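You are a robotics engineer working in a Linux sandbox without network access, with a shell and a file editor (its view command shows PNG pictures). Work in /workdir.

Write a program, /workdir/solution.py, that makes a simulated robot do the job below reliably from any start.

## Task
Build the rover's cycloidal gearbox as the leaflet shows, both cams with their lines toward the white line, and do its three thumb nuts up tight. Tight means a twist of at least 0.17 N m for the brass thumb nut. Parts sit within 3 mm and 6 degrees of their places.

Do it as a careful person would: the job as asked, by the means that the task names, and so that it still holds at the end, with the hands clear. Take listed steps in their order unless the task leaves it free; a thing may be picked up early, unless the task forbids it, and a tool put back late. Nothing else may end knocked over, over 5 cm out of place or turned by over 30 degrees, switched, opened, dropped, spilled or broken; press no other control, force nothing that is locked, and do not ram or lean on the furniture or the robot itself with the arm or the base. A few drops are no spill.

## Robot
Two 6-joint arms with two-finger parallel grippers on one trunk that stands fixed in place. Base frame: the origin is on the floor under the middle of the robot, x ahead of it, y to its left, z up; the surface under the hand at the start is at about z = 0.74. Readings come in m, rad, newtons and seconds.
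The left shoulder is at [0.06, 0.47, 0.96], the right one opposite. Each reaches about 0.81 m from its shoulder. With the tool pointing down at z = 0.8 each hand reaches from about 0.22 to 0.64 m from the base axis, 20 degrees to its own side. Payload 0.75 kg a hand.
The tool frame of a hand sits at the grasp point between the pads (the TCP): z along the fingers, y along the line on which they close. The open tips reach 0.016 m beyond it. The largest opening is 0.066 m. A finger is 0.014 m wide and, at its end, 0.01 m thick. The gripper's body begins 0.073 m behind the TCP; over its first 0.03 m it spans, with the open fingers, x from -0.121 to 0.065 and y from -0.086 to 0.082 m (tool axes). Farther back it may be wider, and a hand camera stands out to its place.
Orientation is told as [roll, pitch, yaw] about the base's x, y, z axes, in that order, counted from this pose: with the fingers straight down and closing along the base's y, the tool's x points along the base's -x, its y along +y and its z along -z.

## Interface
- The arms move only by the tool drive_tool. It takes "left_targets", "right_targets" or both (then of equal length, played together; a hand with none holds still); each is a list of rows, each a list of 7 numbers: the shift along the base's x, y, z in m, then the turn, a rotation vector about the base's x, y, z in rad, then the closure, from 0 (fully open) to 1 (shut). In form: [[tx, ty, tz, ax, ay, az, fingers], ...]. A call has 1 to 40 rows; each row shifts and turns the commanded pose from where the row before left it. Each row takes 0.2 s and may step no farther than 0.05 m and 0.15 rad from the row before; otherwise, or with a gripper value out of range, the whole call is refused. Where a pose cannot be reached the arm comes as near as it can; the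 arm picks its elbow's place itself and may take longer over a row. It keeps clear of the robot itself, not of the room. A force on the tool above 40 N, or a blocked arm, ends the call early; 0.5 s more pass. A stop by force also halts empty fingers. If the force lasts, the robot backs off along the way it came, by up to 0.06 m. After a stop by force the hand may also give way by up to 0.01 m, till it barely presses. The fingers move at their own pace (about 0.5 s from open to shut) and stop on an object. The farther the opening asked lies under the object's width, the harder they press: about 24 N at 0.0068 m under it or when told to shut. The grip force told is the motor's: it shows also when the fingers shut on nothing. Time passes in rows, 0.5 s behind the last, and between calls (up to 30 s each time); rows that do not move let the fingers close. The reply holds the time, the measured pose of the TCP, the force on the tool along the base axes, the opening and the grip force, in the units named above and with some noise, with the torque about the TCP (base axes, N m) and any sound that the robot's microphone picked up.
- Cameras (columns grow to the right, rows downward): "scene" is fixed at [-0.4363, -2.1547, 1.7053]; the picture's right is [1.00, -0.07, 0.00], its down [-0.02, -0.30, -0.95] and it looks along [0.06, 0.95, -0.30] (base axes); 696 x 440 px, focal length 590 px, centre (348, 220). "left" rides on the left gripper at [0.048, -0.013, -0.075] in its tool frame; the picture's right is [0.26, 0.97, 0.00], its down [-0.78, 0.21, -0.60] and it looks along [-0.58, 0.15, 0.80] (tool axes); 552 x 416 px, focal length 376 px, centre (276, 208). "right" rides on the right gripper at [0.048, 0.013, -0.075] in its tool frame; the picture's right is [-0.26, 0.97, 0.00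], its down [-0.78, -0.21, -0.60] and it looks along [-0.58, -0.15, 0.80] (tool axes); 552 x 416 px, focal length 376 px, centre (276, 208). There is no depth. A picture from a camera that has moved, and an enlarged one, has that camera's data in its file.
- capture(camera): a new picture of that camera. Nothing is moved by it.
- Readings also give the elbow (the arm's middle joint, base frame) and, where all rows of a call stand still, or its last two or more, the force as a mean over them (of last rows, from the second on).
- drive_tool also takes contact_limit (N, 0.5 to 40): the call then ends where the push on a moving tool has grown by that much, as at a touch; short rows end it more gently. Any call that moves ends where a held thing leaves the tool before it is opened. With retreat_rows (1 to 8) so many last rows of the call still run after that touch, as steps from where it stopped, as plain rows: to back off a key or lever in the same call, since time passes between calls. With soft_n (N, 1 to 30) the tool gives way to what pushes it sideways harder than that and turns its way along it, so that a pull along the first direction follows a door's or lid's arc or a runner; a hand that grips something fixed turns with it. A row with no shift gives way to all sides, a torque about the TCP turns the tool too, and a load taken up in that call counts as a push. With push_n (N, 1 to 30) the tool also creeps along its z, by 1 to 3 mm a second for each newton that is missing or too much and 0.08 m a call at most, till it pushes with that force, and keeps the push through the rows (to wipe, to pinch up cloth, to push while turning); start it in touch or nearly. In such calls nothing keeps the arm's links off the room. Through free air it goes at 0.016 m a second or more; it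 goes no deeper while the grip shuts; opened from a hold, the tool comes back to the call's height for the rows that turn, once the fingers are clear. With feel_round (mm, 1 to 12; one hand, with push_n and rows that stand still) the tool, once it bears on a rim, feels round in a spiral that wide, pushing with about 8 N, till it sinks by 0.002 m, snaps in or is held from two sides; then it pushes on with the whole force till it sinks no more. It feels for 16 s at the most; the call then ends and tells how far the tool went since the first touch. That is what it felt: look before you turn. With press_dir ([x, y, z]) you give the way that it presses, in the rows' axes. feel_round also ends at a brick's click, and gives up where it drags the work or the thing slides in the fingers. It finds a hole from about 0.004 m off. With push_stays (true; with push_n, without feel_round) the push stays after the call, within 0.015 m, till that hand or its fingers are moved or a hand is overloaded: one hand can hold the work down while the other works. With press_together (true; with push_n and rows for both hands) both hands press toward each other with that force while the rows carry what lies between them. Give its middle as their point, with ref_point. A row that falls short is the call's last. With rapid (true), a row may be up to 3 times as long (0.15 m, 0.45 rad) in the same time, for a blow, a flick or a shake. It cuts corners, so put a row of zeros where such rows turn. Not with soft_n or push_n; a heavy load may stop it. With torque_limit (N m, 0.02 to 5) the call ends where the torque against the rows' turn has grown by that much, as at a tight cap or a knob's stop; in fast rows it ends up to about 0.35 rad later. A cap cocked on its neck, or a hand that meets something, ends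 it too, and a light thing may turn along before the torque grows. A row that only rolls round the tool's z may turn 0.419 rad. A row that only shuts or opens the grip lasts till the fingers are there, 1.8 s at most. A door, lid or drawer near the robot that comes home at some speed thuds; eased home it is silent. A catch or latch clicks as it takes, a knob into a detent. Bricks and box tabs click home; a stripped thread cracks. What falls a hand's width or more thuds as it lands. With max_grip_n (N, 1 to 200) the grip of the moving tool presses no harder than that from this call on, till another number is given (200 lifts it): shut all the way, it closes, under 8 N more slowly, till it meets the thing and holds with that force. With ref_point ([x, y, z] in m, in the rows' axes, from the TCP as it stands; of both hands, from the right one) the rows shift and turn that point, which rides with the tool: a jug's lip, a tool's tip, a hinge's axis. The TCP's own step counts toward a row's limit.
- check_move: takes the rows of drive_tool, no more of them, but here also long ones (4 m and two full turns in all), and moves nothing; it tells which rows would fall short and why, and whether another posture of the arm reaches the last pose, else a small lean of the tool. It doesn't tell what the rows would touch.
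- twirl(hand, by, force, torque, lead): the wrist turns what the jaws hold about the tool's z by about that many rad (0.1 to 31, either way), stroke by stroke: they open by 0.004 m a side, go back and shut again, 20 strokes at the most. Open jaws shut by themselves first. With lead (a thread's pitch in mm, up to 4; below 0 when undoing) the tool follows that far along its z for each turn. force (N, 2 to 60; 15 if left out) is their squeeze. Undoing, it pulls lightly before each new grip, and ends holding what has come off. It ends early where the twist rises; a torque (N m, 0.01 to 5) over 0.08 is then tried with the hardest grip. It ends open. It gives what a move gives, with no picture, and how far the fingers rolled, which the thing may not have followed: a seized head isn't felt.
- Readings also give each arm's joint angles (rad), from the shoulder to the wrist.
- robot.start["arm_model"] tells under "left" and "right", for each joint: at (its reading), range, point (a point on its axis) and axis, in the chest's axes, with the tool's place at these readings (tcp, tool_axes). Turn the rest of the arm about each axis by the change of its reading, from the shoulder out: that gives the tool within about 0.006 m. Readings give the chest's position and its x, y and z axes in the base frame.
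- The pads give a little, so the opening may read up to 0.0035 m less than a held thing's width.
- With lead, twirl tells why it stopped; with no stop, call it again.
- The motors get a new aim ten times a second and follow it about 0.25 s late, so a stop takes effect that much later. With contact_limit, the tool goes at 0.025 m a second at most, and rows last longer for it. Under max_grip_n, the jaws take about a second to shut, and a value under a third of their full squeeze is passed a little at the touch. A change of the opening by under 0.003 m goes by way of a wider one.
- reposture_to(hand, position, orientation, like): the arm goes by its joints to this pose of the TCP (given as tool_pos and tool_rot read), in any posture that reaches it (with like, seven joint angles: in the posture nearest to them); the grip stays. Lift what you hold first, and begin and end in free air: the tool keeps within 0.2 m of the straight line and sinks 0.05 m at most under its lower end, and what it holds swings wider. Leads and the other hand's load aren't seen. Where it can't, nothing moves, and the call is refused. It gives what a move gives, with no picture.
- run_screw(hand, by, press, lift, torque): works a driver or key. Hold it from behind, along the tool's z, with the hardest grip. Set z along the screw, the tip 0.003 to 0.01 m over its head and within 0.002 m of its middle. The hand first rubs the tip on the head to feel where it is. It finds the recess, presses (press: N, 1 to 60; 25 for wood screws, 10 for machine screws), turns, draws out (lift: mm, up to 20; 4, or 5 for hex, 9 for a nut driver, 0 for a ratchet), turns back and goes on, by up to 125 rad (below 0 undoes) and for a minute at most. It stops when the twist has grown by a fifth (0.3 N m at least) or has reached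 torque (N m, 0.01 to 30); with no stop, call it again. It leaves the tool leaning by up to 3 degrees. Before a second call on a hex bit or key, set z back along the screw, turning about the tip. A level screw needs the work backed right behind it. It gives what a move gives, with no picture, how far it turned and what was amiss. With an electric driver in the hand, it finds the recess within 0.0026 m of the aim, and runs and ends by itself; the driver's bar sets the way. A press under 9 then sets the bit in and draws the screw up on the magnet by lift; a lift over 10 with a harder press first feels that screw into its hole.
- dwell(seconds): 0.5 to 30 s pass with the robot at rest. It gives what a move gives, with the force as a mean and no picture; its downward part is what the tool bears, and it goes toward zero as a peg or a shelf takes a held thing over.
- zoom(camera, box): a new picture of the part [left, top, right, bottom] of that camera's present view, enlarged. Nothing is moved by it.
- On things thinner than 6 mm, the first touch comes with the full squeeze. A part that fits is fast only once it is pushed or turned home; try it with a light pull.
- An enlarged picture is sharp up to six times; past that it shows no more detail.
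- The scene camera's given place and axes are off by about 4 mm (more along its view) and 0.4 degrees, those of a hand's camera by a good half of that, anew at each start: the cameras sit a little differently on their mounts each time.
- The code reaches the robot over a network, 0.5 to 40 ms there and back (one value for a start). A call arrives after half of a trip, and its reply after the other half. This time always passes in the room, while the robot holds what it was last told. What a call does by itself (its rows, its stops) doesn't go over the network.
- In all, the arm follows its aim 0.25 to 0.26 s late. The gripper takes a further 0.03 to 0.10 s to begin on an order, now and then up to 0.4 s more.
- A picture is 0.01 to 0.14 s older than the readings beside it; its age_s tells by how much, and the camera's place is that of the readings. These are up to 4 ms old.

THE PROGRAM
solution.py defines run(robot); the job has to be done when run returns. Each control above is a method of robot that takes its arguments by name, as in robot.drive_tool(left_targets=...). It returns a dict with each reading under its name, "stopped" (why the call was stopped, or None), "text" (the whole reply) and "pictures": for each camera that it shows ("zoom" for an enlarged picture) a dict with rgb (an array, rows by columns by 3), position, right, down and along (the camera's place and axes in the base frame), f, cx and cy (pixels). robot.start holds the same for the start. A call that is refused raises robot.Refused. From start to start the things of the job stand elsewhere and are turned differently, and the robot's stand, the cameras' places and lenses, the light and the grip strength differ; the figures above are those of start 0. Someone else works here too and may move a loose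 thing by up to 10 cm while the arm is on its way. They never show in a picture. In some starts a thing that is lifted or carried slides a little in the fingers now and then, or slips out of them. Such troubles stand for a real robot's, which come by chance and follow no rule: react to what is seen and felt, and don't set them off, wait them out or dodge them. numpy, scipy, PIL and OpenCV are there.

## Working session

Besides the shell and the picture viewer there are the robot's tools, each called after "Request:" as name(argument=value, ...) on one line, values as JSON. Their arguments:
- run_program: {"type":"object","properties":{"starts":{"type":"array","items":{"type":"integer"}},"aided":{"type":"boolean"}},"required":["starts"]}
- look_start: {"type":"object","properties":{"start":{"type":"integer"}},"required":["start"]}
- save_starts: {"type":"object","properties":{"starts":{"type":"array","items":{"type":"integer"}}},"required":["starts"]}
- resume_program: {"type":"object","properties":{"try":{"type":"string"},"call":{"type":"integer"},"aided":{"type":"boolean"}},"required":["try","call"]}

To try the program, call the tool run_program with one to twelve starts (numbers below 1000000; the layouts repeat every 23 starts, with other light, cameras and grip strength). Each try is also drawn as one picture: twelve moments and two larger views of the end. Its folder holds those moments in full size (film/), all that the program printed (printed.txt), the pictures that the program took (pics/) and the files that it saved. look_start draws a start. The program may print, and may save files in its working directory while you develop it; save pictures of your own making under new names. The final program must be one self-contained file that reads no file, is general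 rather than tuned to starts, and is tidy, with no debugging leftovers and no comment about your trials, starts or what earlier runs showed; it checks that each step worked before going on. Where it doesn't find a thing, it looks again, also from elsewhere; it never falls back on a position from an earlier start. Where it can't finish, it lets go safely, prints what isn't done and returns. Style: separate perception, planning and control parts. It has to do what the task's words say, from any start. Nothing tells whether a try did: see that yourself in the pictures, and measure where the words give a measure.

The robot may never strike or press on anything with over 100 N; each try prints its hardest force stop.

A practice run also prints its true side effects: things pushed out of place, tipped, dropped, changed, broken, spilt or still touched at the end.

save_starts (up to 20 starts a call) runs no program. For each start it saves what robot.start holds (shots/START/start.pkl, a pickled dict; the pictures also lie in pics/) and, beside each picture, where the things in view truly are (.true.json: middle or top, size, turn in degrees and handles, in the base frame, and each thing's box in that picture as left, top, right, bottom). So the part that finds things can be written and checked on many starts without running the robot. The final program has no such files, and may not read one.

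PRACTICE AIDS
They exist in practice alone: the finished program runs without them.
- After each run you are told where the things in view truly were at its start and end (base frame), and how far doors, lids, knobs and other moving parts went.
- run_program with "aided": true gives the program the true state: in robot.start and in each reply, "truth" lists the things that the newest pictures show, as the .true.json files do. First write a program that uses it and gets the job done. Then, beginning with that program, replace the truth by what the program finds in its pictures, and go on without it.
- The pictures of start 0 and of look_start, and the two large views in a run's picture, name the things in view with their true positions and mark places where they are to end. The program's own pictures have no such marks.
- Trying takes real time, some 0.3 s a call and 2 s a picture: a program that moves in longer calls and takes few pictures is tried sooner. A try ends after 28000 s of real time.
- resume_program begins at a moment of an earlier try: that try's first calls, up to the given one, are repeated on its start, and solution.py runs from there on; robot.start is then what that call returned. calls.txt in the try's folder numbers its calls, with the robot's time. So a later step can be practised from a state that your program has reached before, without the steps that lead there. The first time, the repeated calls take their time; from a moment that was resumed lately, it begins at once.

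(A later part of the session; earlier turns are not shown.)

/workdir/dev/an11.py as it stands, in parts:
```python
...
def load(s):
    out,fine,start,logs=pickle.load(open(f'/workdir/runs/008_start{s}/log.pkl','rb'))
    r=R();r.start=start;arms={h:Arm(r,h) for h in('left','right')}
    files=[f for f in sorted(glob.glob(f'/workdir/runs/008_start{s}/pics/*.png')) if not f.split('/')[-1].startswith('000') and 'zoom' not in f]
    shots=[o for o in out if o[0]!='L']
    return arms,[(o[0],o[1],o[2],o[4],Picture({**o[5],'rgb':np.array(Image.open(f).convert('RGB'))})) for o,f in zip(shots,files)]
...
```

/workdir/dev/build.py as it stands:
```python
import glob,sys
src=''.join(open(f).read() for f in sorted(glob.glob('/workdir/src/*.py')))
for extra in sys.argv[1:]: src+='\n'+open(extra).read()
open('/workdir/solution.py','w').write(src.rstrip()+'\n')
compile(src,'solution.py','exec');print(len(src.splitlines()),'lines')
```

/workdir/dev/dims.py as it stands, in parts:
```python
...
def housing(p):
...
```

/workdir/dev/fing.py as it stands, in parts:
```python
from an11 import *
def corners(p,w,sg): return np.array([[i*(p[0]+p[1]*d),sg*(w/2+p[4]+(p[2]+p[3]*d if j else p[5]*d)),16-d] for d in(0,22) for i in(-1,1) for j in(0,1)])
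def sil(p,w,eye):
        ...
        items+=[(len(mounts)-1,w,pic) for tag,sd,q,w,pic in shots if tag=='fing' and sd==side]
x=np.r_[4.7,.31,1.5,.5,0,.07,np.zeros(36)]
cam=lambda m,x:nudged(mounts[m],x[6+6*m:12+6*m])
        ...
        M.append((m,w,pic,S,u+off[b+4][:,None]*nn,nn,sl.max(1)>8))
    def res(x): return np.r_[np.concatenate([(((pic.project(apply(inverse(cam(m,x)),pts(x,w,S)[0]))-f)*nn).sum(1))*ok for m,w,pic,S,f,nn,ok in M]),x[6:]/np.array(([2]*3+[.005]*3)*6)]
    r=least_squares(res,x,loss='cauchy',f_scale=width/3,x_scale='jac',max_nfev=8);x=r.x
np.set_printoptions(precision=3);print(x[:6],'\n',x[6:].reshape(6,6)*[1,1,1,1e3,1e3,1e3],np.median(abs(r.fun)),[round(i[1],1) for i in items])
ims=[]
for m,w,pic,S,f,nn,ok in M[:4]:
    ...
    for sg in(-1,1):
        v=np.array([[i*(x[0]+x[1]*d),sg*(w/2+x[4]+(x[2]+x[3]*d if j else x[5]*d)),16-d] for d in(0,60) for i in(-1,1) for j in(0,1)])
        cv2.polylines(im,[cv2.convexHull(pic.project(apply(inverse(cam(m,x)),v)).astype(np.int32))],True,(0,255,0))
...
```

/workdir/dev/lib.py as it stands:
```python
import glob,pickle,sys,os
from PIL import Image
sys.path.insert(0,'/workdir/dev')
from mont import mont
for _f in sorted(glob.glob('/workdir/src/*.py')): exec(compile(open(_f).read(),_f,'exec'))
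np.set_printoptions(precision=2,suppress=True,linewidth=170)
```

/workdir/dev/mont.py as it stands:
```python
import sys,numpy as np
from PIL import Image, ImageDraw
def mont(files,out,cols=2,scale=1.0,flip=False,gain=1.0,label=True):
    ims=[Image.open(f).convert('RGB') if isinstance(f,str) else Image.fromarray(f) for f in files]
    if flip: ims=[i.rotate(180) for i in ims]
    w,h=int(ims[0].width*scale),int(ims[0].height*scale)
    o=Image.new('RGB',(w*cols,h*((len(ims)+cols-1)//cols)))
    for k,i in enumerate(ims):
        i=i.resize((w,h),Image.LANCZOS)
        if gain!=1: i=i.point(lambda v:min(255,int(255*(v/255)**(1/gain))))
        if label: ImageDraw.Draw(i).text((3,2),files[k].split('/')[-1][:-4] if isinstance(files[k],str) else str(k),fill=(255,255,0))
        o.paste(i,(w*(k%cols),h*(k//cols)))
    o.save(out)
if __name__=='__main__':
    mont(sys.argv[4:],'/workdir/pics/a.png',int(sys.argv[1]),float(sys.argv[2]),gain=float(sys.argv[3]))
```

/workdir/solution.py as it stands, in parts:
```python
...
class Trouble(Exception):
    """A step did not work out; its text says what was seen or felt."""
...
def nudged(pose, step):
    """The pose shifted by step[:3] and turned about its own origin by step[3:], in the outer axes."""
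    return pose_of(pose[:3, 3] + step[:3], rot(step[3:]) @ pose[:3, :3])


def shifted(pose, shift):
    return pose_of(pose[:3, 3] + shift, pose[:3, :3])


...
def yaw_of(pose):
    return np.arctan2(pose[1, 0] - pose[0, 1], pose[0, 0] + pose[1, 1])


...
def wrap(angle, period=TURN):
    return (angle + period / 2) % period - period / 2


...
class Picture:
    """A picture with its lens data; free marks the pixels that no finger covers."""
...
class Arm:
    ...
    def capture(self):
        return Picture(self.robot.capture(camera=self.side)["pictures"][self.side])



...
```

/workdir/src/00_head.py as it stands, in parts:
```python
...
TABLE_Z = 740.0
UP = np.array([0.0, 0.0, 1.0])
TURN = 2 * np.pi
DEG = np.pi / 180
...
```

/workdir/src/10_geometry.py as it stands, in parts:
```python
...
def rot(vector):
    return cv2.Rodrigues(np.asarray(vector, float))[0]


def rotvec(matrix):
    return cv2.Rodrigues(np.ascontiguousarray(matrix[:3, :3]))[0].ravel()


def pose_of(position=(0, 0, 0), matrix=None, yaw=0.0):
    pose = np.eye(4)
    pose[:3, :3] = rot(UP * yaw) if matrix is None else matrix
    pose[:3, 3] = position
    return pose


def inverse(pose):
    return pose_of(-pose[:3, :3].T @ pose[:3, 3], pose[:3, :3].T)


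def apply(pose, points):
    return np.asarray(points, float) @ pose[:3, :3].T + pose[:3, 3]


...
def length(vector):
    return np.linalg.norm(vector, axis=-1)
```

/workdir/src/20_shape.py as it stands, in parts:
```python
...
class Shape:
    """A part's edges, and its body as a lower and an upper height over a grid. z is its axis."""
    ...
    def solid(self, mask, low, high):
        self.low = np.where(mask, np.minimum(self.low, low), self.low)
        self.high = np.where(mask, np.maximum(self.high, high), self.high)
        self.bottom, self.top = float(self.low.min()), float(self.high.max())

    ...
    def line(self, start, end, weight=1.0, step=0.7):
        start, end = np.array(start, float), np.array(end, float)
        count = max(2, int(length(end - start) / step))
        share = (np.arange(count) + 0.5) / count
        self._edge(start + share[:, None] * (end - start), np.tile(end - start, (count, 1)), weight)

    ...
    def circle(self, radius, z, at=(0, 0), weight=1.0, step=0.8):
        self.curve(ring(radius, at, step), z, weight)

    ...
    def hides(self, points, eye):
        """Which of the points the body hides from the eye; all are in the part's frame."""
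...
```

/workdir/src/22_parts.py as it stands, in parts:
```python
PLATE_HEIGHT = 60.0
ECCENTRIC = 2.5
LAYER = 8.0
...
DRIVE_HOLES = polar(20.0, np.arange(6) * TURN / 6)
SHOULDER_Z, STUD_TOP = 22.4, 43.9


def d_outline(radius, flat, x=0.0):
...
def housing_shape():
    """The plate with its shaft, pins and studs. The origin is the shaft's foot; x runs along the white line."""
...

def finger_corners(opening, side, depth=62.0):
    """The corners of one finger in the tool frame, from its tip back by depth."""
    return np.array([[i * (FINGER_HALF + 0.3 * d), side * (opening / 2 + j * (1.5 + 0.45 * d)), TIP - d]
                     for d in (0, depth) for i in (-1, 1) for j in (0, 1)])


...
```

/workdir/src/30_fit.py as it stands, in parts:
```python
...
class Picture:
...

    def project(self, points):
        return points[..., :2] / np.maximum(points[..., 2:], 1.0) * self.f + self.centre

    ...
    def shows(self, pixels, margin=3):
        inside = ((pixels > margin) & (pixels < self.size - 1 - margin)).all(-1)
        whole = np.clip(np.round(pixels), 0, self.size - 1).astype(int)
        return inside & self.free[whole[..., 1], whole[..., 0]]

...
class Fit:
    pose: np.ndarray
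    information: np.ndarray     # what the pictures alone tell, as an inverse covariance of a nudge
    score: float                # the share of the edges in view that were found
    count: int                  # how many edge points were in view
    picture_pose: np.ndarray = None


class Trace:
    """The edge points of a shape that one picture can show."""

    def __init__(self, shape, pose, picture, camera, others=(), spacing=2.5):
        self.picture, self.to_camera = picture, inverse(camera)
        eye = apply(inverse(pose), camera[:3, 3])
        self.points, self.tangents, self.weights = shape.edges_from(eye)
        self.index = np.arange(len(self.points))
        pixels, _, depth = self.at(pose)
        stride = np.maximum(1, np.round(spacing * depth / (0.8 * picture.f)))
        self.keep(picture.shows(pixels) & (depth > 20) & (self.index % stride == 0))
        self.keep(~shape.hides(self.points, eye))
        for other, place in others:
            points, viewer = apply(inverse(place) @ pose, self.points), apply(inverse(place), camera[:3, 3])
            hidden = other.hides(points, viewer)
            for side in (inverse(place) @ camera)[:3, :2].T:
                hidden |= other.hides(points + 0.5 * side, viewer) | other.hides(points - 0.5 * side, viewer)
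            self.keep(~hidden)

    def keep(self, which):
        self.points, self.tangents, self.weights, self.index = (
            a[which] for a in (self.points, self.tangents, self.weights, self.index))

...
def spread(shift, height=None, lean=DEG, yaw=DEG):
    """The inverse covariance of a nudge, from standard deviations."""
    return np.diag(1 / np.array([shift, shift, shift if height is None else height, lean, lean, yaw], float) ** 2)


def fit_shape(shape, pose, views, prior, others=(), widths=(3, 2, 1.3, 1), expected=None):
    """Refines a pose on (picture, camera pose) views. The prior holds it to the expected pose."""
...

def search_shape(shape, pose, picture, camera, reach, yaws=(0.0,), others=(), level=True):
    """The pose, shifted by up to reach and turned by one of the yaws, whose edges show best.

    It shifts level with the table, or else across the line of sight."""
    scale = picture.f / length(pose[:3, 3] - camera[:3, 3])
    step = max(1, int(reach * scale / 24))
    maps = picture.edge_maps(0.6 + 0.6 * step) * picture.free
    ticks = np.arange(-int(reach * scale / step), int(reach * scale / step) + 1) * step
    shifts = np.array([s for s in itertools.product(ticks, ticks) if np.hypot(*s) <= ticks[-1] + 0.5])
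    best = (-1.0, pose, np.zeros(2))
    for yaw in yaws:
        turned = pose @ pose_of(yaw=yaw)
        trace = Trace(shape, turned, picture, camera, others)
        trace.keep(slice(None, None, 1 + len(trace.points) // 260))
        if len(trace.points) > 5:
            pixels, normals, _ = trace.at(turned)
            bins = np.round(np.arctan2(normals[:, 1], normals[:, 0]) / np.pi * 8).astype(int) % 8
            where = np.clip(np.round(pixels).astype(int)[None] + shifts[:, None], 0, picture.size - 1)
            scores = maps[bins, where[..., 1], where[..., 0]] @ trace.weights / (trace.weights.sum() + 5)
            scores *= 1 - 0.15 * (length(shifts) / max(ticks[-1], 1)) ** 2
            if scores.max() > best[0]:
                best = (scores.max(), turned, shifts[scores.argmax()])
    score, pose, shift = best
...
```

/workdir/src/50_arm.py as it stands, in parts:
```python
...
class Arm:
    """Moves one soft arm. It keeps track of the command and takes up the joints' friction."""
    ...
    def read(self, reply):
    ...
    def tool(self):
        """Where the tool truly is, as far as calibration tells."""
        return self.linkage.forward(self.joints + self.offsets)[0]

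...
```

View /workdir/pics/a.png

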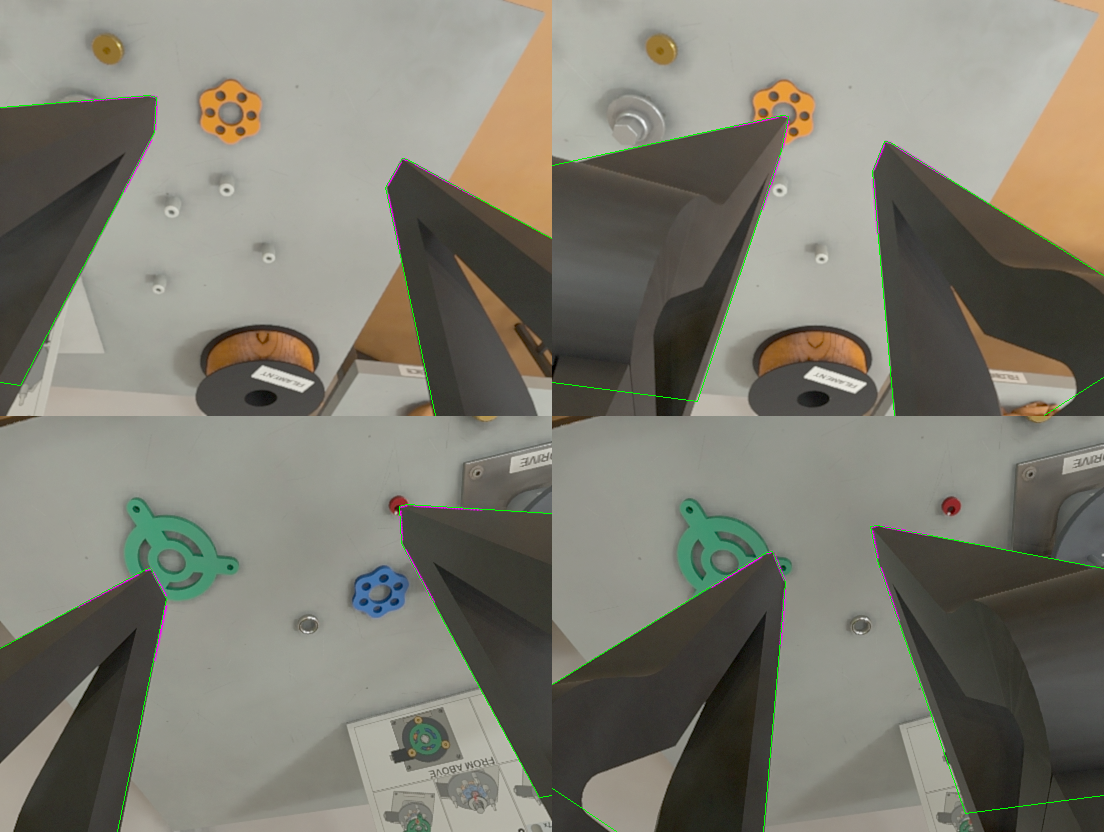

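```bash
cd /workdir/dev && python - <<'EOF'
s=open('fing.py').read()
s=s.replace("def corners(p,w,sg): return np.array([[i*(p[0]+p[1]*d),sg*(w/2+p[4]+(p[2]+p[3]*d if j else p[5]*d)),16-d] for d in(0,22) for i in(-1,1) for j in(0,1)])",
"def corners(p,w,sg,D=22): return np.array([[i*(p[0]+p[1]*d)+p[42]*d,sg*(w/2+p[4]+(p[2]+p[3]*d if j else p[5]*d)),16-d+i*p[43]] for d in(0,D) for i in(-1,1) for j in(0,1)])")
s=s.replace("np.zeros(36)]","np.zeros(38)]").replace("x[6:]/np","x[6:42]/np").replace("print(x[:6],'\\n',x[6:].reshape","print(x[:6],x[42:],'\\n',x[6:42].reshape")
s=s.replace("v=np.array([[i*(x[0]+x[1]*d),sg*(w/2+x[4]+(x[2]+x[3]*d if j else x[5]*d)),16-d] for d in(0,60) for i in(-1,1) for j in(0,1)])","v=corners(x,w,sg,60)")
open('fing.py','w').write(s)
EOF
python fing.py
```

```text
[4.986 0.273 1.635 0.442 0.053 0.094] [-0.075  0.077] 
 [[-3.193 -0.792  0.396  0.231  3.017 -2.549]
 [-4.289 -0.761  0.662  0.255  0.388 -0.249]
 [-4.625  2.239  0.412  0.09  -1.143  0.549]
 [-2.887 -0.794  1.778 -1.458 -0.709  1.879]
 [-2.871  0.335  0.823 -0.384  4.742 -3.855]
 [-3.95   0.671  0.848 -0.008 -3.181  2.361]] 0.23024701541102466 [65.9, 25.8, 65.9, 26.0, 66.0, 25.8, 65.9, 25.6, 65.8, 25.9, 66.2, 26.0]
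```

```bash
cd /workdir/dev && cat > t1.py <<'EOF'
from lib import *
class R: pass
for s in range(0,12,3):
  r=R();r.start=pickle.load(open(f'/workdir/shots/{s}/start.pkl','rb'))
  for h in('left','right'):
    a=Arm(r,h);L=a.linkage;print(s,h,apply(inverse(L.tool),L.points[5]),apply(inverse(L.tool),L.points[4]),L.tool[:3,:3].T@L.axes[5]*1000,L.shoulder,a.mount[:3,3])
print([k for k in r.start]);print(r.start['text'][:1500])
EOF
python t1.py; cat layouts.py | head -30; python - <<'EOF'
import json
for s in range(12):
    T=json.load(open(f'/workdir/shots/{s}/pics/000_scene.true.json')) if 0 else None
import glob;print(glob.glob('/workdir/shots/3/*/*')[:12])
EOF
```

```text
0 left [ -0.02   0.06 -95.02] [  -0.09    0.04 -199.74] [   -0.82     0.02 -1000.  ] [ 59.81 470.12 960.  ] [ 48.27 -12.95 -74.73]
0 right [  0.02  -0.05 -95.02] [  -0.06    0.01 -199.75] [   0.8    -0.02 1000.  ] [  60.19 -469.88  960.  ] [ 46.78  11.43 -76.55]
3 left [  0.07  -0.03 -94.93] [  -0.01    0.04 -199.66] [   -0.84     0.03 -1000.  ] [ 60.  470.  960.1] [ 47.39 -12.07 -74.49]
3 right [ -0.07  -0.01 -95.02] [  -0.11    0.05 -199.74] [   0.83   -0.02 1000.  ] [  60.  -470.   960.1] [ 49.18  13.02 -76.88]
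6 left [ -0.    -0.01 -95.01] [  -0.06   -0.06 -199.73] [   -0.8      0.01 -1000.  ] [ 59.8 470.  960. ] [ 47.32 -12.17 -74.73]
6 right [ -0.    -0.05 -95.03] [   0.01   -0.02 -199.76] [   0.76    0.01 1000.  ] [  59.8 -470.   960. ] [ 49.39  12.68 -76.72]
9 left [ -0.01  -0.01 -95.02] [  -0.07   -0.02 -199.74] [   -0.81     0.01 -1000.  ] [ 59.91 470.12 960.  ] [ 48.   -13.15 -74.92]
9 right [  0.05  -0.03 -95.03] [  -0.06    0.04 -199.77] [   0.8     0.02 1000.  ] [  60.29 -469.88  960.  ] [ 46.35  12.01 -76.33]
['stopped', 'text', 'time_s', 'left_tool_pos', 'left_tool_rot', 'left_force', 'left_wrist_torque', 'left_gripper_width', 'left_finger_force', 'left_joint angles', 'left_elbow', 'right_tool_pos', 'right_tool_rot', 'right_force', 'right_wrist_torque', 'right_gripper_width', 'right_finger_force', 'right_joint angles', 'right_elbow', 'chest position', 'chest axes', 'pictures', 'arm_model']
time_s: 0.0
left_tool_pos: [0.3251, 0.3203, 1.122]
left_tool_rot: [0.01, 0.015, -0.002]
left_force: [-0.1, -0.5, -0.3]
left_wrist_torque: [0.03, -0.02, -0.01]
left_gripper_width: 0.0661
left_finger_force: 0.1
left_joint angles: [0.515, -0.152, 0.0, 1.534, -0.002, 1.778, 0.513]
left_elbow: [0.0722, 0.4625, 1.2671]
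right_tool_pos: [0.3507, -0.0127, 0.9889]
right_tool_rot: [-0.021, 0.014, 0.009]
right_force: [0.6, 0.2, 0.1]
right_wrist_torque: [0.03, 0.01, -0.01]
right_gripper_width: 0.0662
right_finger_force: 0.0
right_joint angles: [1.004, 0.775, 0.0, 0.611, 0.002, 1.784, 0.995]
right_elbow: [0.1956, -0.255, 1.131]
chest position: [0.0001, 0.0001, 0.96]
chest axes: [[1.0, 0.0004, 0.0], [-0.0004, 1.0, 0.0], [0.0, 0.0, 1.0]]
import pickle, json, numpy as np
from PIL import Image, ImageDraw
o=Image.new('RGB',(4*330,3*400),'white'); dr=ImageDraw.Draw(o)
col={'ball bearing':'gray','orange lobed disc':'orange','red cam':'red','gold cam':'gold','blue lobed disc':'blue','white roller':'black','output hub':'purple','green gearbox cover':'green','brass thumb nut':'brown'}
for s in range(12):
    th={}
    for c in ('scene','left','right'):
        for t in json.load(open(f'shots/{s}/pics/000_{c}.true.json'))['things']: th[(t['name'],tuple(t['centre']))]=t
    print(s,len(th),[ (k,t['size'],t['yaw']) for k,t in th.items() if k[0] not in col])
    d=pickle.load(open(f'shots/{s}/start.pkl','rb'))
    print('   ',d['left_tool_pos'],d['right_tool_pos'],d['chest position'],d['arm_model']['left']['point'][1], d['pictures']['left']['f'],d['pictures']['right']['f'], sorted({t['foot_top_z'][0] for t in th.values()}))
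    ox,oy=(s%4)*330,(s//4)*400
    P=lambda x,y:(ox+165-y*300,oy+330-x*300)
    dr.text((ox+5,oy+5),str(s),fill='black')
    for sy in(-.47,.47):
        c=P(.06,sy); dr.ellipse([c[0]-181,c[1]-181,c[0]+181,c[1]+181],outline='lightblue')
    for k,t in th.items():
        c=P(*t['centre'][:2]); r=t['size'][0]*150
        dr.ellipse([c[0]-r,c[1]-r,c[0]+r,c[1]+r],outline=col.get(k[0],'cyan'),width=2)
o.save('pics/a.png')
o=Image.new('RGB',(4*368,6*277))
for s in range(12):
    d=pickle.load(open(f'shots/{s}/start.pkl','rb'))
    for j,c in enumerate(('left','right')):
        o.paste(Image.fromarray(np.ascontiguousarray(d['pictures'][c]['rgb'][::-1,::-1])).resize((368,277)),((s%2*2+j)*368,(s//2)*277))
o.save('pics/b.png')
['/workdir/shots/3/pics/000_scene.png', '/workdir/shots/3/pics/000_left.json', '/workdir/shots/3/pics/000_left.png', '/workdir/shots/3/pics/000_scene.json', '/workdir/shots/3/pics/000_scene.true.json', '/workdir/shots/3/pics/000_right.true.json', '/workdir/shots/3/pics/000_right.png', '/workdir/shots/3/pics/000_left.true.json', '/workdir/shots/3/pics/000_right.json']
```

```bash
cd /workdir && python - <<'EOF'
s=open('src/22_parts.py').read()
s=s.replace('''PLATE_HEIGHT = 60.0
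''','''PLATE_Z = TABLE_Z + 60.0
''')
i=s.index('def finger_corners')
s=s[:i]+'''def finger_corners(opening, side, depth):
    """The corners of one wedge-shaped finger in the tool frame, from its tip back by depth."""
    return np.array([[x, side * (opening / 2 + y), TIP_Z - d] for d in (0, depth)
                     for x in (TIP_X - 5 - 0.348 * d, TIP_X + 5 + 0.198 * d) for y in (0.05 + 0.094 * d, 1.7 + 0.442 * d)])


def finger_outline(opening, eye):
    """The edges of both fingers' ends that stand against the background."""
    shape = Shape(1)
    shape.solid(shape.r < 0.3, -0.1, 0.1)
    for side in (-1, 1):
        corners = finger_corners(opening, side, 22)
        rays = corners - eye
        hull = cv2.convexHull((rays[:, :2] / rays[:, 2:]).astype(np.float32), returnPoints=False).ravel()
        for a, b in zip(hull, np.roll(hull, -1)):
            if min(a, b) < 4:
                shape.line(corners[a], corners[b], 2 if max(a, b) < 4 else 1)
    return shape


def plate_outline():
    shape = Shape(1)
    shape.solid(shape.r < 0.3, -0.1, 0.1)
    shape.circle(68.95, -0.6)
    return shape


HOUSING, PLATE = housing_shape(), plate_outline()

'''
s=s.replace("SHOULDER_Z, STUD_TOP = 22.4, 43.9\n","SHOULDER_Z, STUD_TOP = 22.4, 43.9\nTIP_X, TIP_Z = 3.6, 15.6\n")
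open('src/22_parts.py','w').write(s)

s=open('src/30_fit.py').read()
s=s.replace('''def search_shape(shape, pose, picture, camera, reach, yaws=(0.0,), others=(), level=True):
    """The pose, shifted by up to reach and turned by one of the yaws, whose edges show best.
''','''def about_z(angles):
    return np.outer(angles, UP)


def leans(step, count):
    ticks = np.arange(-count, count + 1)
    return np.array([(x * step, y * step, 0) for x in ticks for y in ticks if np.hypot(x, y) < count + 0.5])


def search_shape(shape, pose, view, reach, turns=((0.0, 0.0, 0.0),), others=(), level=True):
    """The pose, shifted by up to reach and turned by one of the rotation vectors, whose edges show best.
''')
s=s.replace('''    scale = picture.f / length(pose[:3, 3] - camera[:3, 3])
''','''    picture, camera = view
    scale = picture.f / length(pose[:3, 3] - camera[:3, 3])
''')
s=s.replace('''    best = (-1.0, pose, np.zeros(2))
    for yaw in yaws:
        turned = pose @ pose_of(yaw=yaw)
        trace = Trace(shape, turned, picture, camera, others)
        trace.keep(slice(None, None, 1 + len(trace.points) // 260))
''','''    best = (-1.0, pose, np.zeros(2))
    for turn in np.asarray(turns, float):
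        turned = pose @ pose_of(matrix=rot(turn))
        trace = Trace(shape, turned, picture, camera, others, most=600)
''')
s=s.replace("others=(), spacing=2.5):","others=(), most=4000):")
s=s.replace("np.round(spacing * depth","np.round(2.5 * depth")
s=s.replace('''        self.keep(~shape.hides(self.points, eye))
''','''        self.keep(slice(None, None, 1 + len(self.points) // most))
        self.keep(~shape.hides(self.points, eye))
''')
s=s.replace("    picture_pose: np.ndarray = None\n","")
s=s.replace('''    def project(self, points):''','''    def mask_fingers(self, opening, mount, margin):
        covered = np.zeros(self.free.shape, np.uint8)
        for side in (-1, 1):
            corners = self.project(apply(inverse(mount), finger_corners(opening, side, 76)))
            cv2.fillConvexPoly(covered, cv2.convexHull(np.round(corners).astype(np.int32)), 1)
        self.free = cv2.distanceTransform(1 - covered, cv2.DIST_L2, 3) > margin

    def project(self, points):''')
open('src/30_fit.py','w').write(s)
EOF
cat > src/32_find.py <<'EOF'
# ======================================================================================
# Perception: finding things
# ======================================================================================

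class TopView:
    """The edges that a view shows, laid out on a level plane."""

    def __init__(self, view, z, cell, reach=520.0):
        picture, camera = view
        self.z, self.cell = z, cell
        rim = [(u, v) for u in np.linspace(0, picture.size[0], 9) for v in np.linspace(0, picture.size[1], 9)]
        rays = picture.rays(rim) @ camera[:3, :3].T
        depths = np.minimum((z - camera[2, 3]) / np.minimum(rays[:, 2], -1e-3), reach / length(rays))
        spots = camera[:2, 3] + rays[:, :2] * depths[:, None]
        self.corner = spots.min(0)
        x, y = np.meshgrid(*(np.arange(a, b + 4 * cell, cell) for a, b in zip(self.corner, spots.max(0))))
        points = apply(inverse(camera), np.dstack([x, y, np.full_like(x, z)]))
        pixels = picture.project(points)
        self.seen = (picture.shows(pixels) & (points[..., 2] > 20) & (length(points) < reach)).astype(np.float32)
        colours = cv2.GaussianBlur(picture.colours(pixels), (0, 0), 0.6)
        dx, dy = (cv2.Sobel(colours, cv2.CV_32F, *order, scale=1 / 8) for order in ((1, 0), (0, 1)))
        doubled = np.dstack([(dx * dx - dy * dy).sum(2), 2 * (dx * dy).sum(2)])
        strength = np.sqrt(length(doubled)) + 1e-6
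        self.edges = doubled * (self.seen / strength / (strength + 2 * picture.grain))[..., None]

    def rings(self, radii, least, most=12):
        """Scores and places of the spots round which concentric edges of these radii show best."""
        half = int(max(radii) / self.cell) + 3
        x, y = np.meshgrid(*[np.arange(-half, half + 1, dtype=np.float32)] * 2)
        weight = sum(np.exp(-0.5 * ((np.hypot(x, y) - r / self.cell) / 0.7) ** 2) / np.sqrt(r) for r in radii)
        weight, angle = weight / weight.sum(), 2 * np.arctan2(y, x)
        total, seen = (sum(cv2.filter2D(layer, -1, kernel, borderType=cv2.BORDER_CONSTANT) for layer, kernel in pairs) for pairs in (
            ((self.edges[..., 0], weight * np.cos(angle)), (self.edges[..., 1], weight * np.sin(angle))), ((self.seen, weight),)))
        scores = total / np.maximum(seen, 0.75)
        rows, columns = np.nonzero((scores > least) & (scores == ndimage.maximum_filter(scores, int(9 / self.cell) | 1)))
        peaks = [(scores[r, c], self.corner + self.cell * np.array([c, r])) for r, c in zip(rows, columns)]
        return sorted(peaks, key=lambda peak: -peak[0])[:most]


def colours_on(view, pose, points):
    """The colours at points of a thing, and which of them the picture shows."""
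    picture, camera = view
    pixels = picture.project(apply(inverse(camera) @ pose, points))
    return picture.colours(pixels), picture.shows(pixels)


def white_line_yaw(view, pose):
    yaws = np.arange(0, TURN, DEG)
    strips = [[apply(pose_of(yaw=yaw), [(x, y, 0) for x in range(8, 28)]) for yaw in yaws] for y in (-3, 0, 3)]
    left, middle, right = (colours_on(view, pose, strip)[0].sum(2) for strip in strips)
    return yaws[np.percentile(middle - np.maximum(left, right), 30, axis=1).argmax()]


def find_housing(view):
    """The housing's fit in a view whose camera pose may be some degrees off, or None."""
    for _, xy in TopView(view, PLATE_Z, 2.5).rings([69], 0.1, 2):
        pose = fit_shape(PLATE, pose_of((*xy, PLATE_Z)), [view], spread(30, 30, 0.3 * DEG, 0.01), widths=(8, 6, 4, 3, 2)).pose
        pose = pose @ pose_of(yaw=white_line_yaw(view, pose))
        for turns in (leans(2 * DEG, 4), about_z(np.arange(-4, 5) * 1.5 * DEG), leans(DEG, 1)):
            pose = search_shape(HOUSING, pose, view, 5, turns, level=False)[0]
        fit = fit_shape(HOUSING, pose, [view], spread(30, 30, 5 * DEG, 5 * DEG), widths=(3, 3, 2, 2, 1.3, 1))
        if fit.score > 0.66 and fit.count > 300:
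            return fit
    return None


def find_fingers(picture, opening, mount):
    """The fit of the tool frame to the fingers in a picture, told in the tool frame that the mount gives."""
    shape = finger_outline(opening, mount[:3, 3])
    pose = search_shape(shape, np.eye(4), (picture, mount), 7, level=False)[0]
    return fit_shape(shape, pose, [(picture, mount)], spread(5, 5, DEG, DEG), widths=(6, 4, 3, 2, 1.3, 1))


EOF
cat > dev/t2.py <<'EOF'
from an11 import *
for s in(0,1,4):
    arms,shots=load(s);txt=''
    for tag,side,q,w,pic in shots:
        a=arms[side];a.joints=q;t=time.time()
        if tag=='fing':
            f=find_fingers(pic,w,a.mount);print(s,side,'%.2f'%f.score,f.count,f.pose[:3,3],rotvec(f.pose)*1e3);m=inverse(f.pose)@a.mount;a.m=m
        if tag=='far':
            pic.mask_fingers(w,a.m,3);f=find_housing((pic,a.tool()@a.m));txt+=' %.2f'%f.score if f else ' ----'
    print(txt,time.time()-t)
EOF
cd dev && python t2.py
```

```text
0 left 1.00 166 [-0.18  0.39  0.12] [ 2.73 -3.97  3.73]
0 left 0.97 166 [-0.05  0.31 -0.22] [ 1.67 -4.45  4.55]
0 right 1.00 166 [-0.29 -0.45 -1.93] [-2.68 -0.27 -0.58]
0 right 1.00 166 [-0.56 -0.5  -1.31] [-2.91 -0.27 -2.97]
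 0.82 0.80 0.80 0.82 0.81 ---- 0.79 ---- ---- 0.80 0.78 0.83 0.82 0.87 ---- ---- 0.84 0.81 0.85 0.84 0.89 0.83 0.83 ---- 2.1457672119140625e-06
1 left 1.00 166 [ 0.29 -2.66  0.37] [1.86 3.76 0.13]
1 left 1.00 166 [ 0.45 -2.69 -0.03] [3.5  2.16 3.51]
1 right 0.99 166 [-1.39  2.57 -3.17] [-1.9   1.94 -3.48]
1 right 1.00 166 [-1.08  2.7  -3.86] [-0.71  0.79 -4.26]
 0.82 ---- 0.80 0.82 ---- ---- ---- 0.87 ---- 0.84 ---- ---- 0.87 0.92 ---- 0.70 0.92 0.87 ---- 0.85 0.89 ---- 0.91 ---- 2.86102294921875e-06
4 left 0.99 166 [-0.52 -0.12 -0.4 ] [ 2.45 -4.11  4.51]
4 left 0.99 166 [-0.73 -0.09  0.1 ] [ 1.48 -4.98  5.35]
4 right 1.00 166 [ 1.06 -1.77 -2.14] [-2.45  4.6  -3.31]
4 right 0.99 166 [ 0.97 -1.78 -1.89] [-2.06  2.9  -4.76]
 0.83 0.83 0.86 0.82 0.83 0.87 0.81 0.85 0.90 0.87 0.88 0.86 0.80 0.91 0.91 0.91 0.87 0.87 0.82 0.83 0.86 0.83 ---- 0.89 1.9073486328125e-06
```

```bash
cd /workdir && cat > src/36_calibration.py <<'EOF'
# ======================================================================================
# Perception: where the hands and their cameras truly are
# ======================================================================================

class Calibration:
    """Finds the arms' joint offsets, the cameras' mounts and the housing's place from sightings.

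    The unknowns are six offsets and a nudge of the mount for each arm, then the housing's x, y and yaw."""

    def __init__(self, arms):
        self.arms, self.sightings = list(arms), []
        self.values = np.zeros(27)
        self.prior = 1 / np.r_[np.tile([0.02, 0.025, 0.025, 0.06, 0.06, 0.06, 2.5, 2.5, 2.5, 0.006, 0.006, 0.006], 2), 1e4, 1e4, 1e2] ** 2
        self.housing = None

    def add_fingers(self, arm, fit):
        self._add(arm, None, inverse(arm.mount) @ fit.pose, fit, spread(0.1, lean=0.003, yaw=0.003))

    def add_housing(self, arm, camera, fit):
        if self.housing is None:
            self.values[24:] = (*fit.pose[:2, 3], yaw_of(fit.pose))
        self._add(arm, arm.joints, inverse(camera) @ fit.pose, fit, spread(0.3, lean=0.003, yaw=0.002))

    def _add(self, arm, joints, seen, fit, floor):
        information = np.linalg.inv(np.linalg.inv(fit.information + 1e-9 * floor) + np.linalg.inv(floor))
        self.sightings.append((arm, joints, seen, information))
        for _ in range(3):
            normal, pull = np.diag(self.prior), -self.prior * self.values
            for sighting in self.sightings:
                miss, rates = self._miss(*sighting[:3])
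                weight = sighting[3] / (1 + miss @ sighting[3] @ miss / 30)
                normal, pull = normal + rates.T @ weight @ rates, pull - rates.T @ weight @ miss
            self.values += np.linalg.solve(normal, pull)
        for number, each in enumerate(self.arms):
            each.offsets, each.mount = self.values[12 * number:][:6].copy(), nudged(each.given_mount, self.values[12 * number + 6:][:6])
        if any(sighting[1] is not None for sighting in self.sightings):
            self.housing = pose_of((*self.values[24:26], PLATE_Z), yaw=self.values[26])

    def _miss(self, arm, joints, seen):
        """How far a sighting lies from where the unknowns put it, and how they change that."""
        first, rates = 12 * self.arms.index(arm), np.zeros((6, 27))
        tool, jacobian, true = np.eye(4), np.zeros((6, 6)), np.eye(4)
        if joints is not None:
            tool, jacobian = arm.linkage.forward(joints + self.values[first:first + 6])
            true = pose_of((*self.values[24:26], PLATE_Z), yaw=self.values[26])
            rates[[0, 1, 5], [24, 25, 26]] = -1
        camera = tool @ nudged(arm.given_mount, self.values[first + 6:first + 12])
        pose = camera @ seen
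        for columns, twists, origin in ((first, jacobian, tool), (first + 6, np.kron(np.eye(2), tool[:3, :3]), camera)):
            rates[:, columns:columns + 6] = twists
            rates[:3, columns:columns + 6] += np.cross(twists[3:].T, pose[:3, 3] - origin[:3, 3]).T
        return difference(pose, true), rates


EOF
cat > src/40_linkage.py <<'EOF'
# ======================================================================================
# Planning: an arm's reach
# ======================================================================================

FINGERS_DOWN = np.diag([-1.0, 1.0, -1.0])
MOVING_JOINTS = [0, 1, 3, 4, 5, 6]
WAIST, SHOULDER, ELBOW, FOREARM, WRIST, ROLL = range(6)
MAX_OPENING = 66.0
MAX_STRETCH = 592.0


def hand_turn(heading, tilt, roll=0.0):
    """The tool's axes with its tip tilted toward a heading; without roll, the camera is on the low side."""
    return rot(UP * heading) @ rot([0, -tilt, 0]) @ rot(UP * roll) @ FINGERS_DOWN


class Linkage:
    """The arm's kinematics, from the model that the robot tells."""

    def __init__(self, model, chest):
        self.rest = np.array(model["at"])[MOVING_JOINTS]
        self.limits = np.array(model["range"])[MOVING_JOINTS]
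        self.points = apply(chest, np.array(model["point"])[MOVING_JOINTS] * 1000)
        axes = np.array(model["axis"])[MOVING_JOINTS] @ chest[:3, :3].T
        self.axes = axes / length(axes)[:, None]
        self.tool = chest @ pose_of(np.array(model["tcp"]) * 1000, rot(rotvec(np.array(model["tool_axes"], float).T)))
        self.shoulder = self.points[SHOULDER]
        self.hand_length = length(self.tool[:3, 3] - self.points[WRIST])

    def forward(self, joints):
        """The tool's pose and its Jacobian."""
        turn, shift, axes, points = np.eye(3), np.zeros(3), np.empty((6, 3)), np.empty((6, 3))
        for k in range(6):
            axes[k], points[k] = turn @ self.axes[k], turn @ self.points[k] + shift
            turn = turn @ rot(self.axes[k] * (joints[k] - self.rest[k]))
            shift = points[k] - turn @ self.points[k]
        pose = pose_of(shift, turn) @ self.tool
        return pose, np.vstack([np.cross(axes, pose[:3, 3] - points).T, axes.T])

    def solve(self, pose, joints):
        """The joint angles for a pose, found from the given ones on; None where there are none."""
        joints, scale = np.array(joints, float), np.array([1, 1, 1, 200, 200, 200.0])
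        for _ in range(30):
            reached, jacobian = self.forward(joints)
            miss, jacobian = difference(pose, reached) * scale, jacobian * scale[:, None]
            if abs(miss).max() < 0.005:
                return joints
            step = np.linalg.solve(jacobian.T @ jacobian + 0.5 * np.eye(6), jacobian.T @ miss)
            joints += step * min(1, 0.4 / abs(step).max())
        return None

    def posture(self, pose, stretch=MAX_STRETCH):
        """Joint angles for a pose with the elbow up, well clear of limits and singular postures; else None."""
        if not 200 < self.stretch(pose) < stretch:
            return None
        joints = np.array([self.rest[WAIST], 0.4, 1.4, 0, 1.2, 0])
        joints[WAIST] += np.sign(self.axes[WAIST, 2]) * wrap(self.bearing(self.wrist(pose)) - self.bearing(self.points[WRIST]))
        joints[ROLL] = np.sign(self.axes[ROLL] @ self.tool[:3, 2]) * yaw_of(inverse(self.forward(joints)[0]) @ pose)
        joints = self.solve(pose, joints)
        if joints is None:
            return None
        joints[ROLL] = wrap(joints[ROLL])
        within = (joints > self.limits[:, 0] + 0.17) & (joints < self.limits[:, 1] - 0.17)
        return joints if within.all() and joints[WRIST] > 0.35 and abs(joints[FOREARM]) < 1.2 else None

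    def wrist(self, pose):
        return pose[:3, 3] - self.hand_length * pose[:3, 2]

    def stretch(self, pose):
        return length(self.wrist(pose) - self.shoulder)

    def bearing(self, point):
        return np.arctan2(point[1] - self.shoulder[1], point[0] - self.shoulder[0])

    def sag(self, joints):
        """How far gravity bends each joint from its command."""
        pose, jacobian = self.forward(joints)
        return -3.6e-5 * (jacobian[2] + np.cross(jacobian[3:].T, -110 * pose[:3, 2])[:, 2])


EOF
cat > src/50_arm.py <<'EOF'
# ======================================================================================
# Control: one arm
# ======================================================================================

FRICTION_BAND = np.array([5.0, 12.5, 11.0, 3.0, 3.5, 7.0]) / 1000


class Arm:
    """Moves one soft arm. It keeps track of the command and makes up for sag and joint friction."""

    def __init__(self, robot, side):
        self.robot, self.side, start = robot, side, robot.start
        chest = pose_of(np.array(start["chest position"]) * 1000, rot(rotvec(np.array(start["chest axes"], float).T)))
        self.linkage = Linkage(start["arm_model"][side], chest)
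        self.offsets, self.closure = np.zeros(6), 0.0
        self.read(start)
        self.command = self.joints.copy()
        given = start["pictures"][side]
        camera = pose_of(np.array(given["position"]) * 1000, rot(rotvec(np.c_[given["right"], given["down"], given["along"]])))
        self.given_mount = self.mount = inverse(self.tool()) @ camera

    def read(self, reply):
        roll, pitch, yaw = reply[f"{self.side}_tool_rot"]
        turn = rot([0, 0, yaw]) @ rot([0, pitch, 0]) @ rot([roll, 0, 0]) @ FINGERS_DOWN
        angles = np.array(reply[f"{self.side}_joint angles"])[MOVING_JOINTS]
        joints = self.linkage.solve(pose_of(np.array(reply[f"{self.side}_tool_pos"]) * 1000, turn), angles)
        self.joints = angles if joints is None else joints
        self.opening = reply[f"{self.side}_gripper_width"] * 1000
        self.reply = reply

    def tool(self):
        """Where the tool truly is, as far as calibration tells."""
        return self.linkage.forward(self.joints + self.offsets)[0]

    def look(self):
        """A view: a new picture and the camera's pose."""
        self.read(self.robot.capture(camera=self.side))
        picture = Picture(self.reply["pictures"][self.side])
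        picture.mask_fingers(self.opening, self.mount, 3)
        return picture, self.tool() @ self.mount

    def reposture(self, pose):
        """Goes to a pose of the readings; afterwards the command is known exactly."""
        turn = pose[:3, :3] @ FINGERS_DOWN
        angles = [np.arctan2(turn[2, 1], turn[2, 2]), -np.arcsin(turn[2, 0]), np.arctan2(turn[1, 0], turn[0, 0])]
        self.read(self.robot.reposture_to(hand=self.side, position=(pose[:3, 3] / 1000).tolist(), orientation=[float(a) for a in angles]))
        self.command = self.linkage.solve(pose, self.joints)

    def play(self, commands, **options):
        """Sends joint commands, one a row where the step allows it."""
        poses = [self.linkage.forward(joints)[0] for joints in [self.command, *commands]]
        rows = []
        for step in (difference(b, a) for a, b in zip(poses, poses[1:])):
            count = int(max(length(step[:3]) / 49, length(step[3:]) / 0.148)) + 1
            rows += [[*(step[:3] / 1000 / count).tolist(), *(step[3:] / count).tolist(), float(self.closure)]] * count
        for first in range(0, len(rows), 40):
            self.read(self.robot.drive_tool(**{f"{self.side}_targets": rows[first:first + 40]}, **options))
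            if self.reply["stopped"]:
                self.command = self.joints.copy()
                raise Trouble(f"the {self.side} arm was stopped: {self.reply['stopped']}")
        self.command = np.array(commands[-1])

    def follow(self, path, **options):
        """Takes the true joint angles along a path. The command leads by the friction, and lets up at the end."""
        path = np.array([self.joints + self.offsets, *path])
        leads = FRICTION_BAND * np.clip(np.diff(path, axis=0) / 4e-4, -1, 1)
        neutral = [joints - self.offsets - self.linkage.sag(joints) for joints in path]
        commands = [neutral[0] + leads[0], *(neutral[1:] + leads)]
        self.play(commands + [commands[-1], neutral[-1]], **options)

    def line(self, pose, start, speed=40.0):
        """Joint angles, one set a row, along the straight line from the start angles to a pose."""
        here, path = self.linkage.forward(start)[0], [start]
        step = difference(pose, here)
        count = int(max(length(step[:3]) / speed, length(step[3:]) / 0.13)) + 1
        for share in np.arange(1, count + 1) / count:
            path.append(self.linkage.solve(nudged(here, step * share), path[-1]))
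            if path[-1] is None:
                raise Trouble(f"the {self.side} arm cannot reach along a line")
        return path[1:]

    def arc(self, pose, start):
        """Joint angles along the way that the joints take by themselves to a pose, lifted where it would dip."""
        goal = self.linkage.posture(pose, MAX_STRETCH + 8)
        if goal is None:
            raise Trouble(f"the {self.side} arm cannot reach a pose")
        probes = [self.linkage.forward(start + (goal - start) * share)[0] for share in np.linspace(0, 1, 7)]
        steps = np.array([difference(b, a) for a, b in zip(probes, probes[1:])])
        count = int(6 * max(length(steps[:, :3]).max() / 44, length(steps[:, 3:]).max() / 0.135)) + 1
        path = []
        for share in np.arange(1, count + 1) / count:
            joints = start + (goal - start) * share
            passing = self.linkage.forward(joints)[0]
            dip = (1 - share) * probes[0][2, 3] + share * pose[2, 3] - passing[2, 3]
            lifted = self.linkage.solve(shifted(passing, UP * dip), joints) if dip > 0.1 else None
            path.append(joints if lifted is None else lifted)
        return path

    def travel(self, pose, before=(), after=()):
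        """Goes straight through the poses before, swings over to the pose, and goes straight through those after."""
        path = [self.joints + self.offsets]
        for stop in before:
            path += self.line(stop, path[-1])
        path += self.arc(pose, path[-1])
        for stop in after:
            path += self.line(stop, path[-1], 25)
        self.follow(path[1:-1] + [0.25 * path[-2] + 0.75 * path[-1], path[-1]])

    def slide(self, pose, speed=10.0):
        self.follow(self.line(pose, self.joints + self.offsets, speed))

    def set_opening(self, opening):
        self.closure = float(np.clip(1 - opening / MAX_OPENING, 0, 1))
        self.play([self.command] * 2)


EOF
cat > dev/x5.py <<'EOF'
import pickle
def view_pose(arm,point,distance,heading,tilt,roll=0.):
    turn=hand_turn(arm.linkage.bearing(point)+heading,tilt,roll)
    sight=arm.mount[:3,:3]@np.array([0,-.25,1.]);sight/=length(sight)
    return pose_of(point-turn@(arm.mount[:3,3]+sight*distance),turn)
def run(robot):
    arms=[Arm(robot,h) for h in('left','right')];cal=Calibration(arms);out=[]
    home=lambda a:pose_of((290,np.sign(a.linkage.shoulder[1])*440,1030),FINGERS_DOWN)
    def look(a,tag):
        v=a.look();out.append((tag,a.side,a.joints.copy(),a.opening,{k:w for k,w in a.reply['pictures'][a.side].items() if k!='rgb'}));return v
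    for a in arms[::-1]: a.reposture(home(a))
    for a in arms:
        for w in(20,66):
            a.set_opening(w);v=look(a,'fing');f=find_fingers(v[0],a.opening,a.mount)
            if f.score>.7: cal.add_fingers(a,f)
            else: print('fingers',f.score)
        seen=0;txt=''
        for d,hd,t,r in((330,0,0,0),(300,0,.25,.9),(300,0,.25,-.9),(240,0,.3,0),(400,.3,.45,0),(230,.5,.4,1.6),(230,-.5,.4,-1.6),(220,0,.65,2.6),(220,0,.65,-2.6),(200,0,.2,0)):
            p=np.array([470,-20,PLATE_Z]) if cal.housing is None else cal.housing[:3,3]
            for extra in np.arange(0,.5,.05):
                T=view_pose(a,p,d,hd,t+extra,r)
                if a.linkage.posture(T,585) is not None: break
            else: txt+=' skip';continue
            a.travel(T);v=look(a,'cal');f=None
            if seen>=1:
                P=search_shape(HOUSING,cal.housing,v,25 if seen<4 else 8,about_z(np.arange(-2,3)*2*DEG) if seen<4 else [(0,0,0)],level=False)[0]
                f=fit_shape(HOUSING,P,[v],spread(10,10,2*DEG,2*DEG),widths=(4,3,2,2,1.3,1));f=f if f.score>.66 else None
            if f is None: f=find_housing(v);txt+=' *'
            if f:
                txt+=' %.2f(%.1f)'%(f.score,0 if cal.housing is None else length(f.pose[:3,3]-cal.housing[:3,3]));cal.add_housing(a,v[1],f);seen+=1
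            else: txt+=' --'
        print(a.side,txt)
        sg=np.sign(a.linkage.shoulder[1])
        for k,y in enumerate((60,240,420)):
            for x in (330,465,600)[::1-2*(k%2)]:
                p=np.array([x,sg*y,TABLE_Z])
                for t in np.arange(-.15,.6,.05):
                    T=view_pose(a,p,330,0,t)
                    if a.linkage.posture(T,575) is not None: break
                a.travel(T);look(a,'survey')
        a.travel(home(a))
    print(np.round(cal.values[:6]*1e3),np.round(cal.values[12:18]*1e3),np.round(cal.values[24:],2))
    pickle.dump((out,cal.values,{k:v for k,v in robot.start.items()}),open('log.pkl','wb'))
EOF
python dev/build.py dev/x5.py && cat > dev/fake.py <<'EOF'
"""kinematic stand-in for dry runs (no pictures worth anything)"""
import sys,pickle,numpy as np
g={};exec(open('/workdir/solution.py').read(),g);globals().update({k:v for k,v in g.items() if not k.startswith('__')})
st=pickle.load(open('/workdir/shots/1/start.pkl','rb'))
class R: start=st
for side in('left','right'):
    a=Arm(R,side)
    for d,hd,t,r in((330,0,0,0),(300,0,.25,.9),(300,0,.25,-.9),(240,0,.3,0),(400,.3,.45,0),(230,.5,.4,1.6),(230,-.5,.4,-1.6),(220,0,.65,2.6),(220,0,.65,-2.6),(200,0,.2,0)):
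        for extra in np.arange(0,.5,.05):
            T=view_pose(a,np.array([500,-10,800.]),d,hd,t+extra,r);q=a.linkage.posture(T,585)
            if q is not None: break
        print(side,round(extra,2),T[:3,3].round(),None if q is None else q.round(2))
    for y in(60,240,420):
        for x in(330,465,600):
            for t in np.arange(-.15,.6,.05):
                T=view_pose(a,np.array([x,y*np.sign(a.linkage.shoulder[1]),740.]),330,0,t);q=a.linkage.posture(T,575)
                if q is not None: break
            if side=='left':print(round(t,2),T[:3,3].round(),q.round(2))
EOF
python dev/fake.py
```

```text
906 lines
left 0.15 [ 413.   57. 1017.] [ 0.87  0.59  0.86 -0.01  1.55  0.04]
left 0.0 [404.   6. 990.] [ 0.94  0.65  0.85 -0.03  1.39  1.01]
left 0.0 [461.  91. 983.] [ 0.75  0.53  1.08  0.02  1.28 -0.98]
left 0.0 [436.  44. 928.] [ 0.85  0.58  1.18 -0.01  1.08  0.02]
left 0.0 [ 298.   78. 1022.] [ 1.13  0.1   1.64 -0.29  1.04  0.71]
left 0.05 [440. -29. 929.] [ 1.01  0.81  0.82 -0.3   1.17  2.35]
left 0.0 [522.  59. 924.] [ 0.65  0.8   0.83  0.27  1.2  -2.34]
left 0.0 [458.  21. 923.] [ 0.85  0.52  1.43 -0.02  0.55  2.64]
left 0.0 [479.  50. 918.] [ 0.78  0.5   1.47  0.06  0.52 -2.7 ]
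left 0.0 [463.  21. 903.] [ 0.84  0.84  0.78 -0.    1.32  0.01]
-0.15 [292.  82. 979.] [1.03 0.45 1.22 0.01 1.63 0.04]
-0.05 [407.  91. 974.] [0.83 0.62 0.93 0.   1.64 0.04]
0.15 [502. 110. 957.] [ 0.68  0.71  0.85 -0.01  1.44  0.04]
-0.15 [287. 251. 979.] [ 0.76 -0.01  1.86  0.01  1.44  0.05]
-0.15 [421. 243. 979.] [0.56 0.35 1.37 0.01 1.57 0.04]
0.0 [524. 252. 970.] [0.44 0.57 1.03 0.   1.54 0.04]
-0.15 [288. 408. 979.] [ 0.25 -0.26  2.14  0.01  1.42  0.07]
-0.15 [423. 406. 979.] [0.17 0.16 1.64 0.01 1.49 0.05]
-0.1 [547. 406. 977.] [0.13 0.57 1.02 0.   1.65 0.04]
right 0.1 [ 419.  -68. 1019.] [ 0.84  0.62  0.78 -0.    1.64  0.03]
right 0.0 [ 461. -110.  981.] [ 0.72  0.48  1.18  0.02  1.24 -0.99]
right 0.0 [404. -24. 987.] [ 0.92  0.58  0.98 -0.03  1.33  1.02]
right 0.0 [436. -64. 926.] [ 0.83  0.53  1.28 -0.01  1.03  0.02]
right 0.0 [ 380. -194. 1019.] [ 0.61 -0.03  1.81  0.25  0.98 -0.6 ]
right 0.0 [522. -77. 922.] [ 0.62  0.74  0.95  0.27  1.15 -2.36]
right 0.0 [446.  13. 929.] [ 0.97  0.79  0.83 -0.26  1.21  2.32]
right 0.0 [479. -67. 916.] [ 0.76  0.47  1.54  0.07  0.49 -2.7 ]
right 0.0 [457. -38. 921.] [ 0.83  0.48  1.5  -0.03  0.51  2.64]
right 0.0 [463. -41. 900.] [ 0.82  0.77  0.93 -0.    1.25  0.01]
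```

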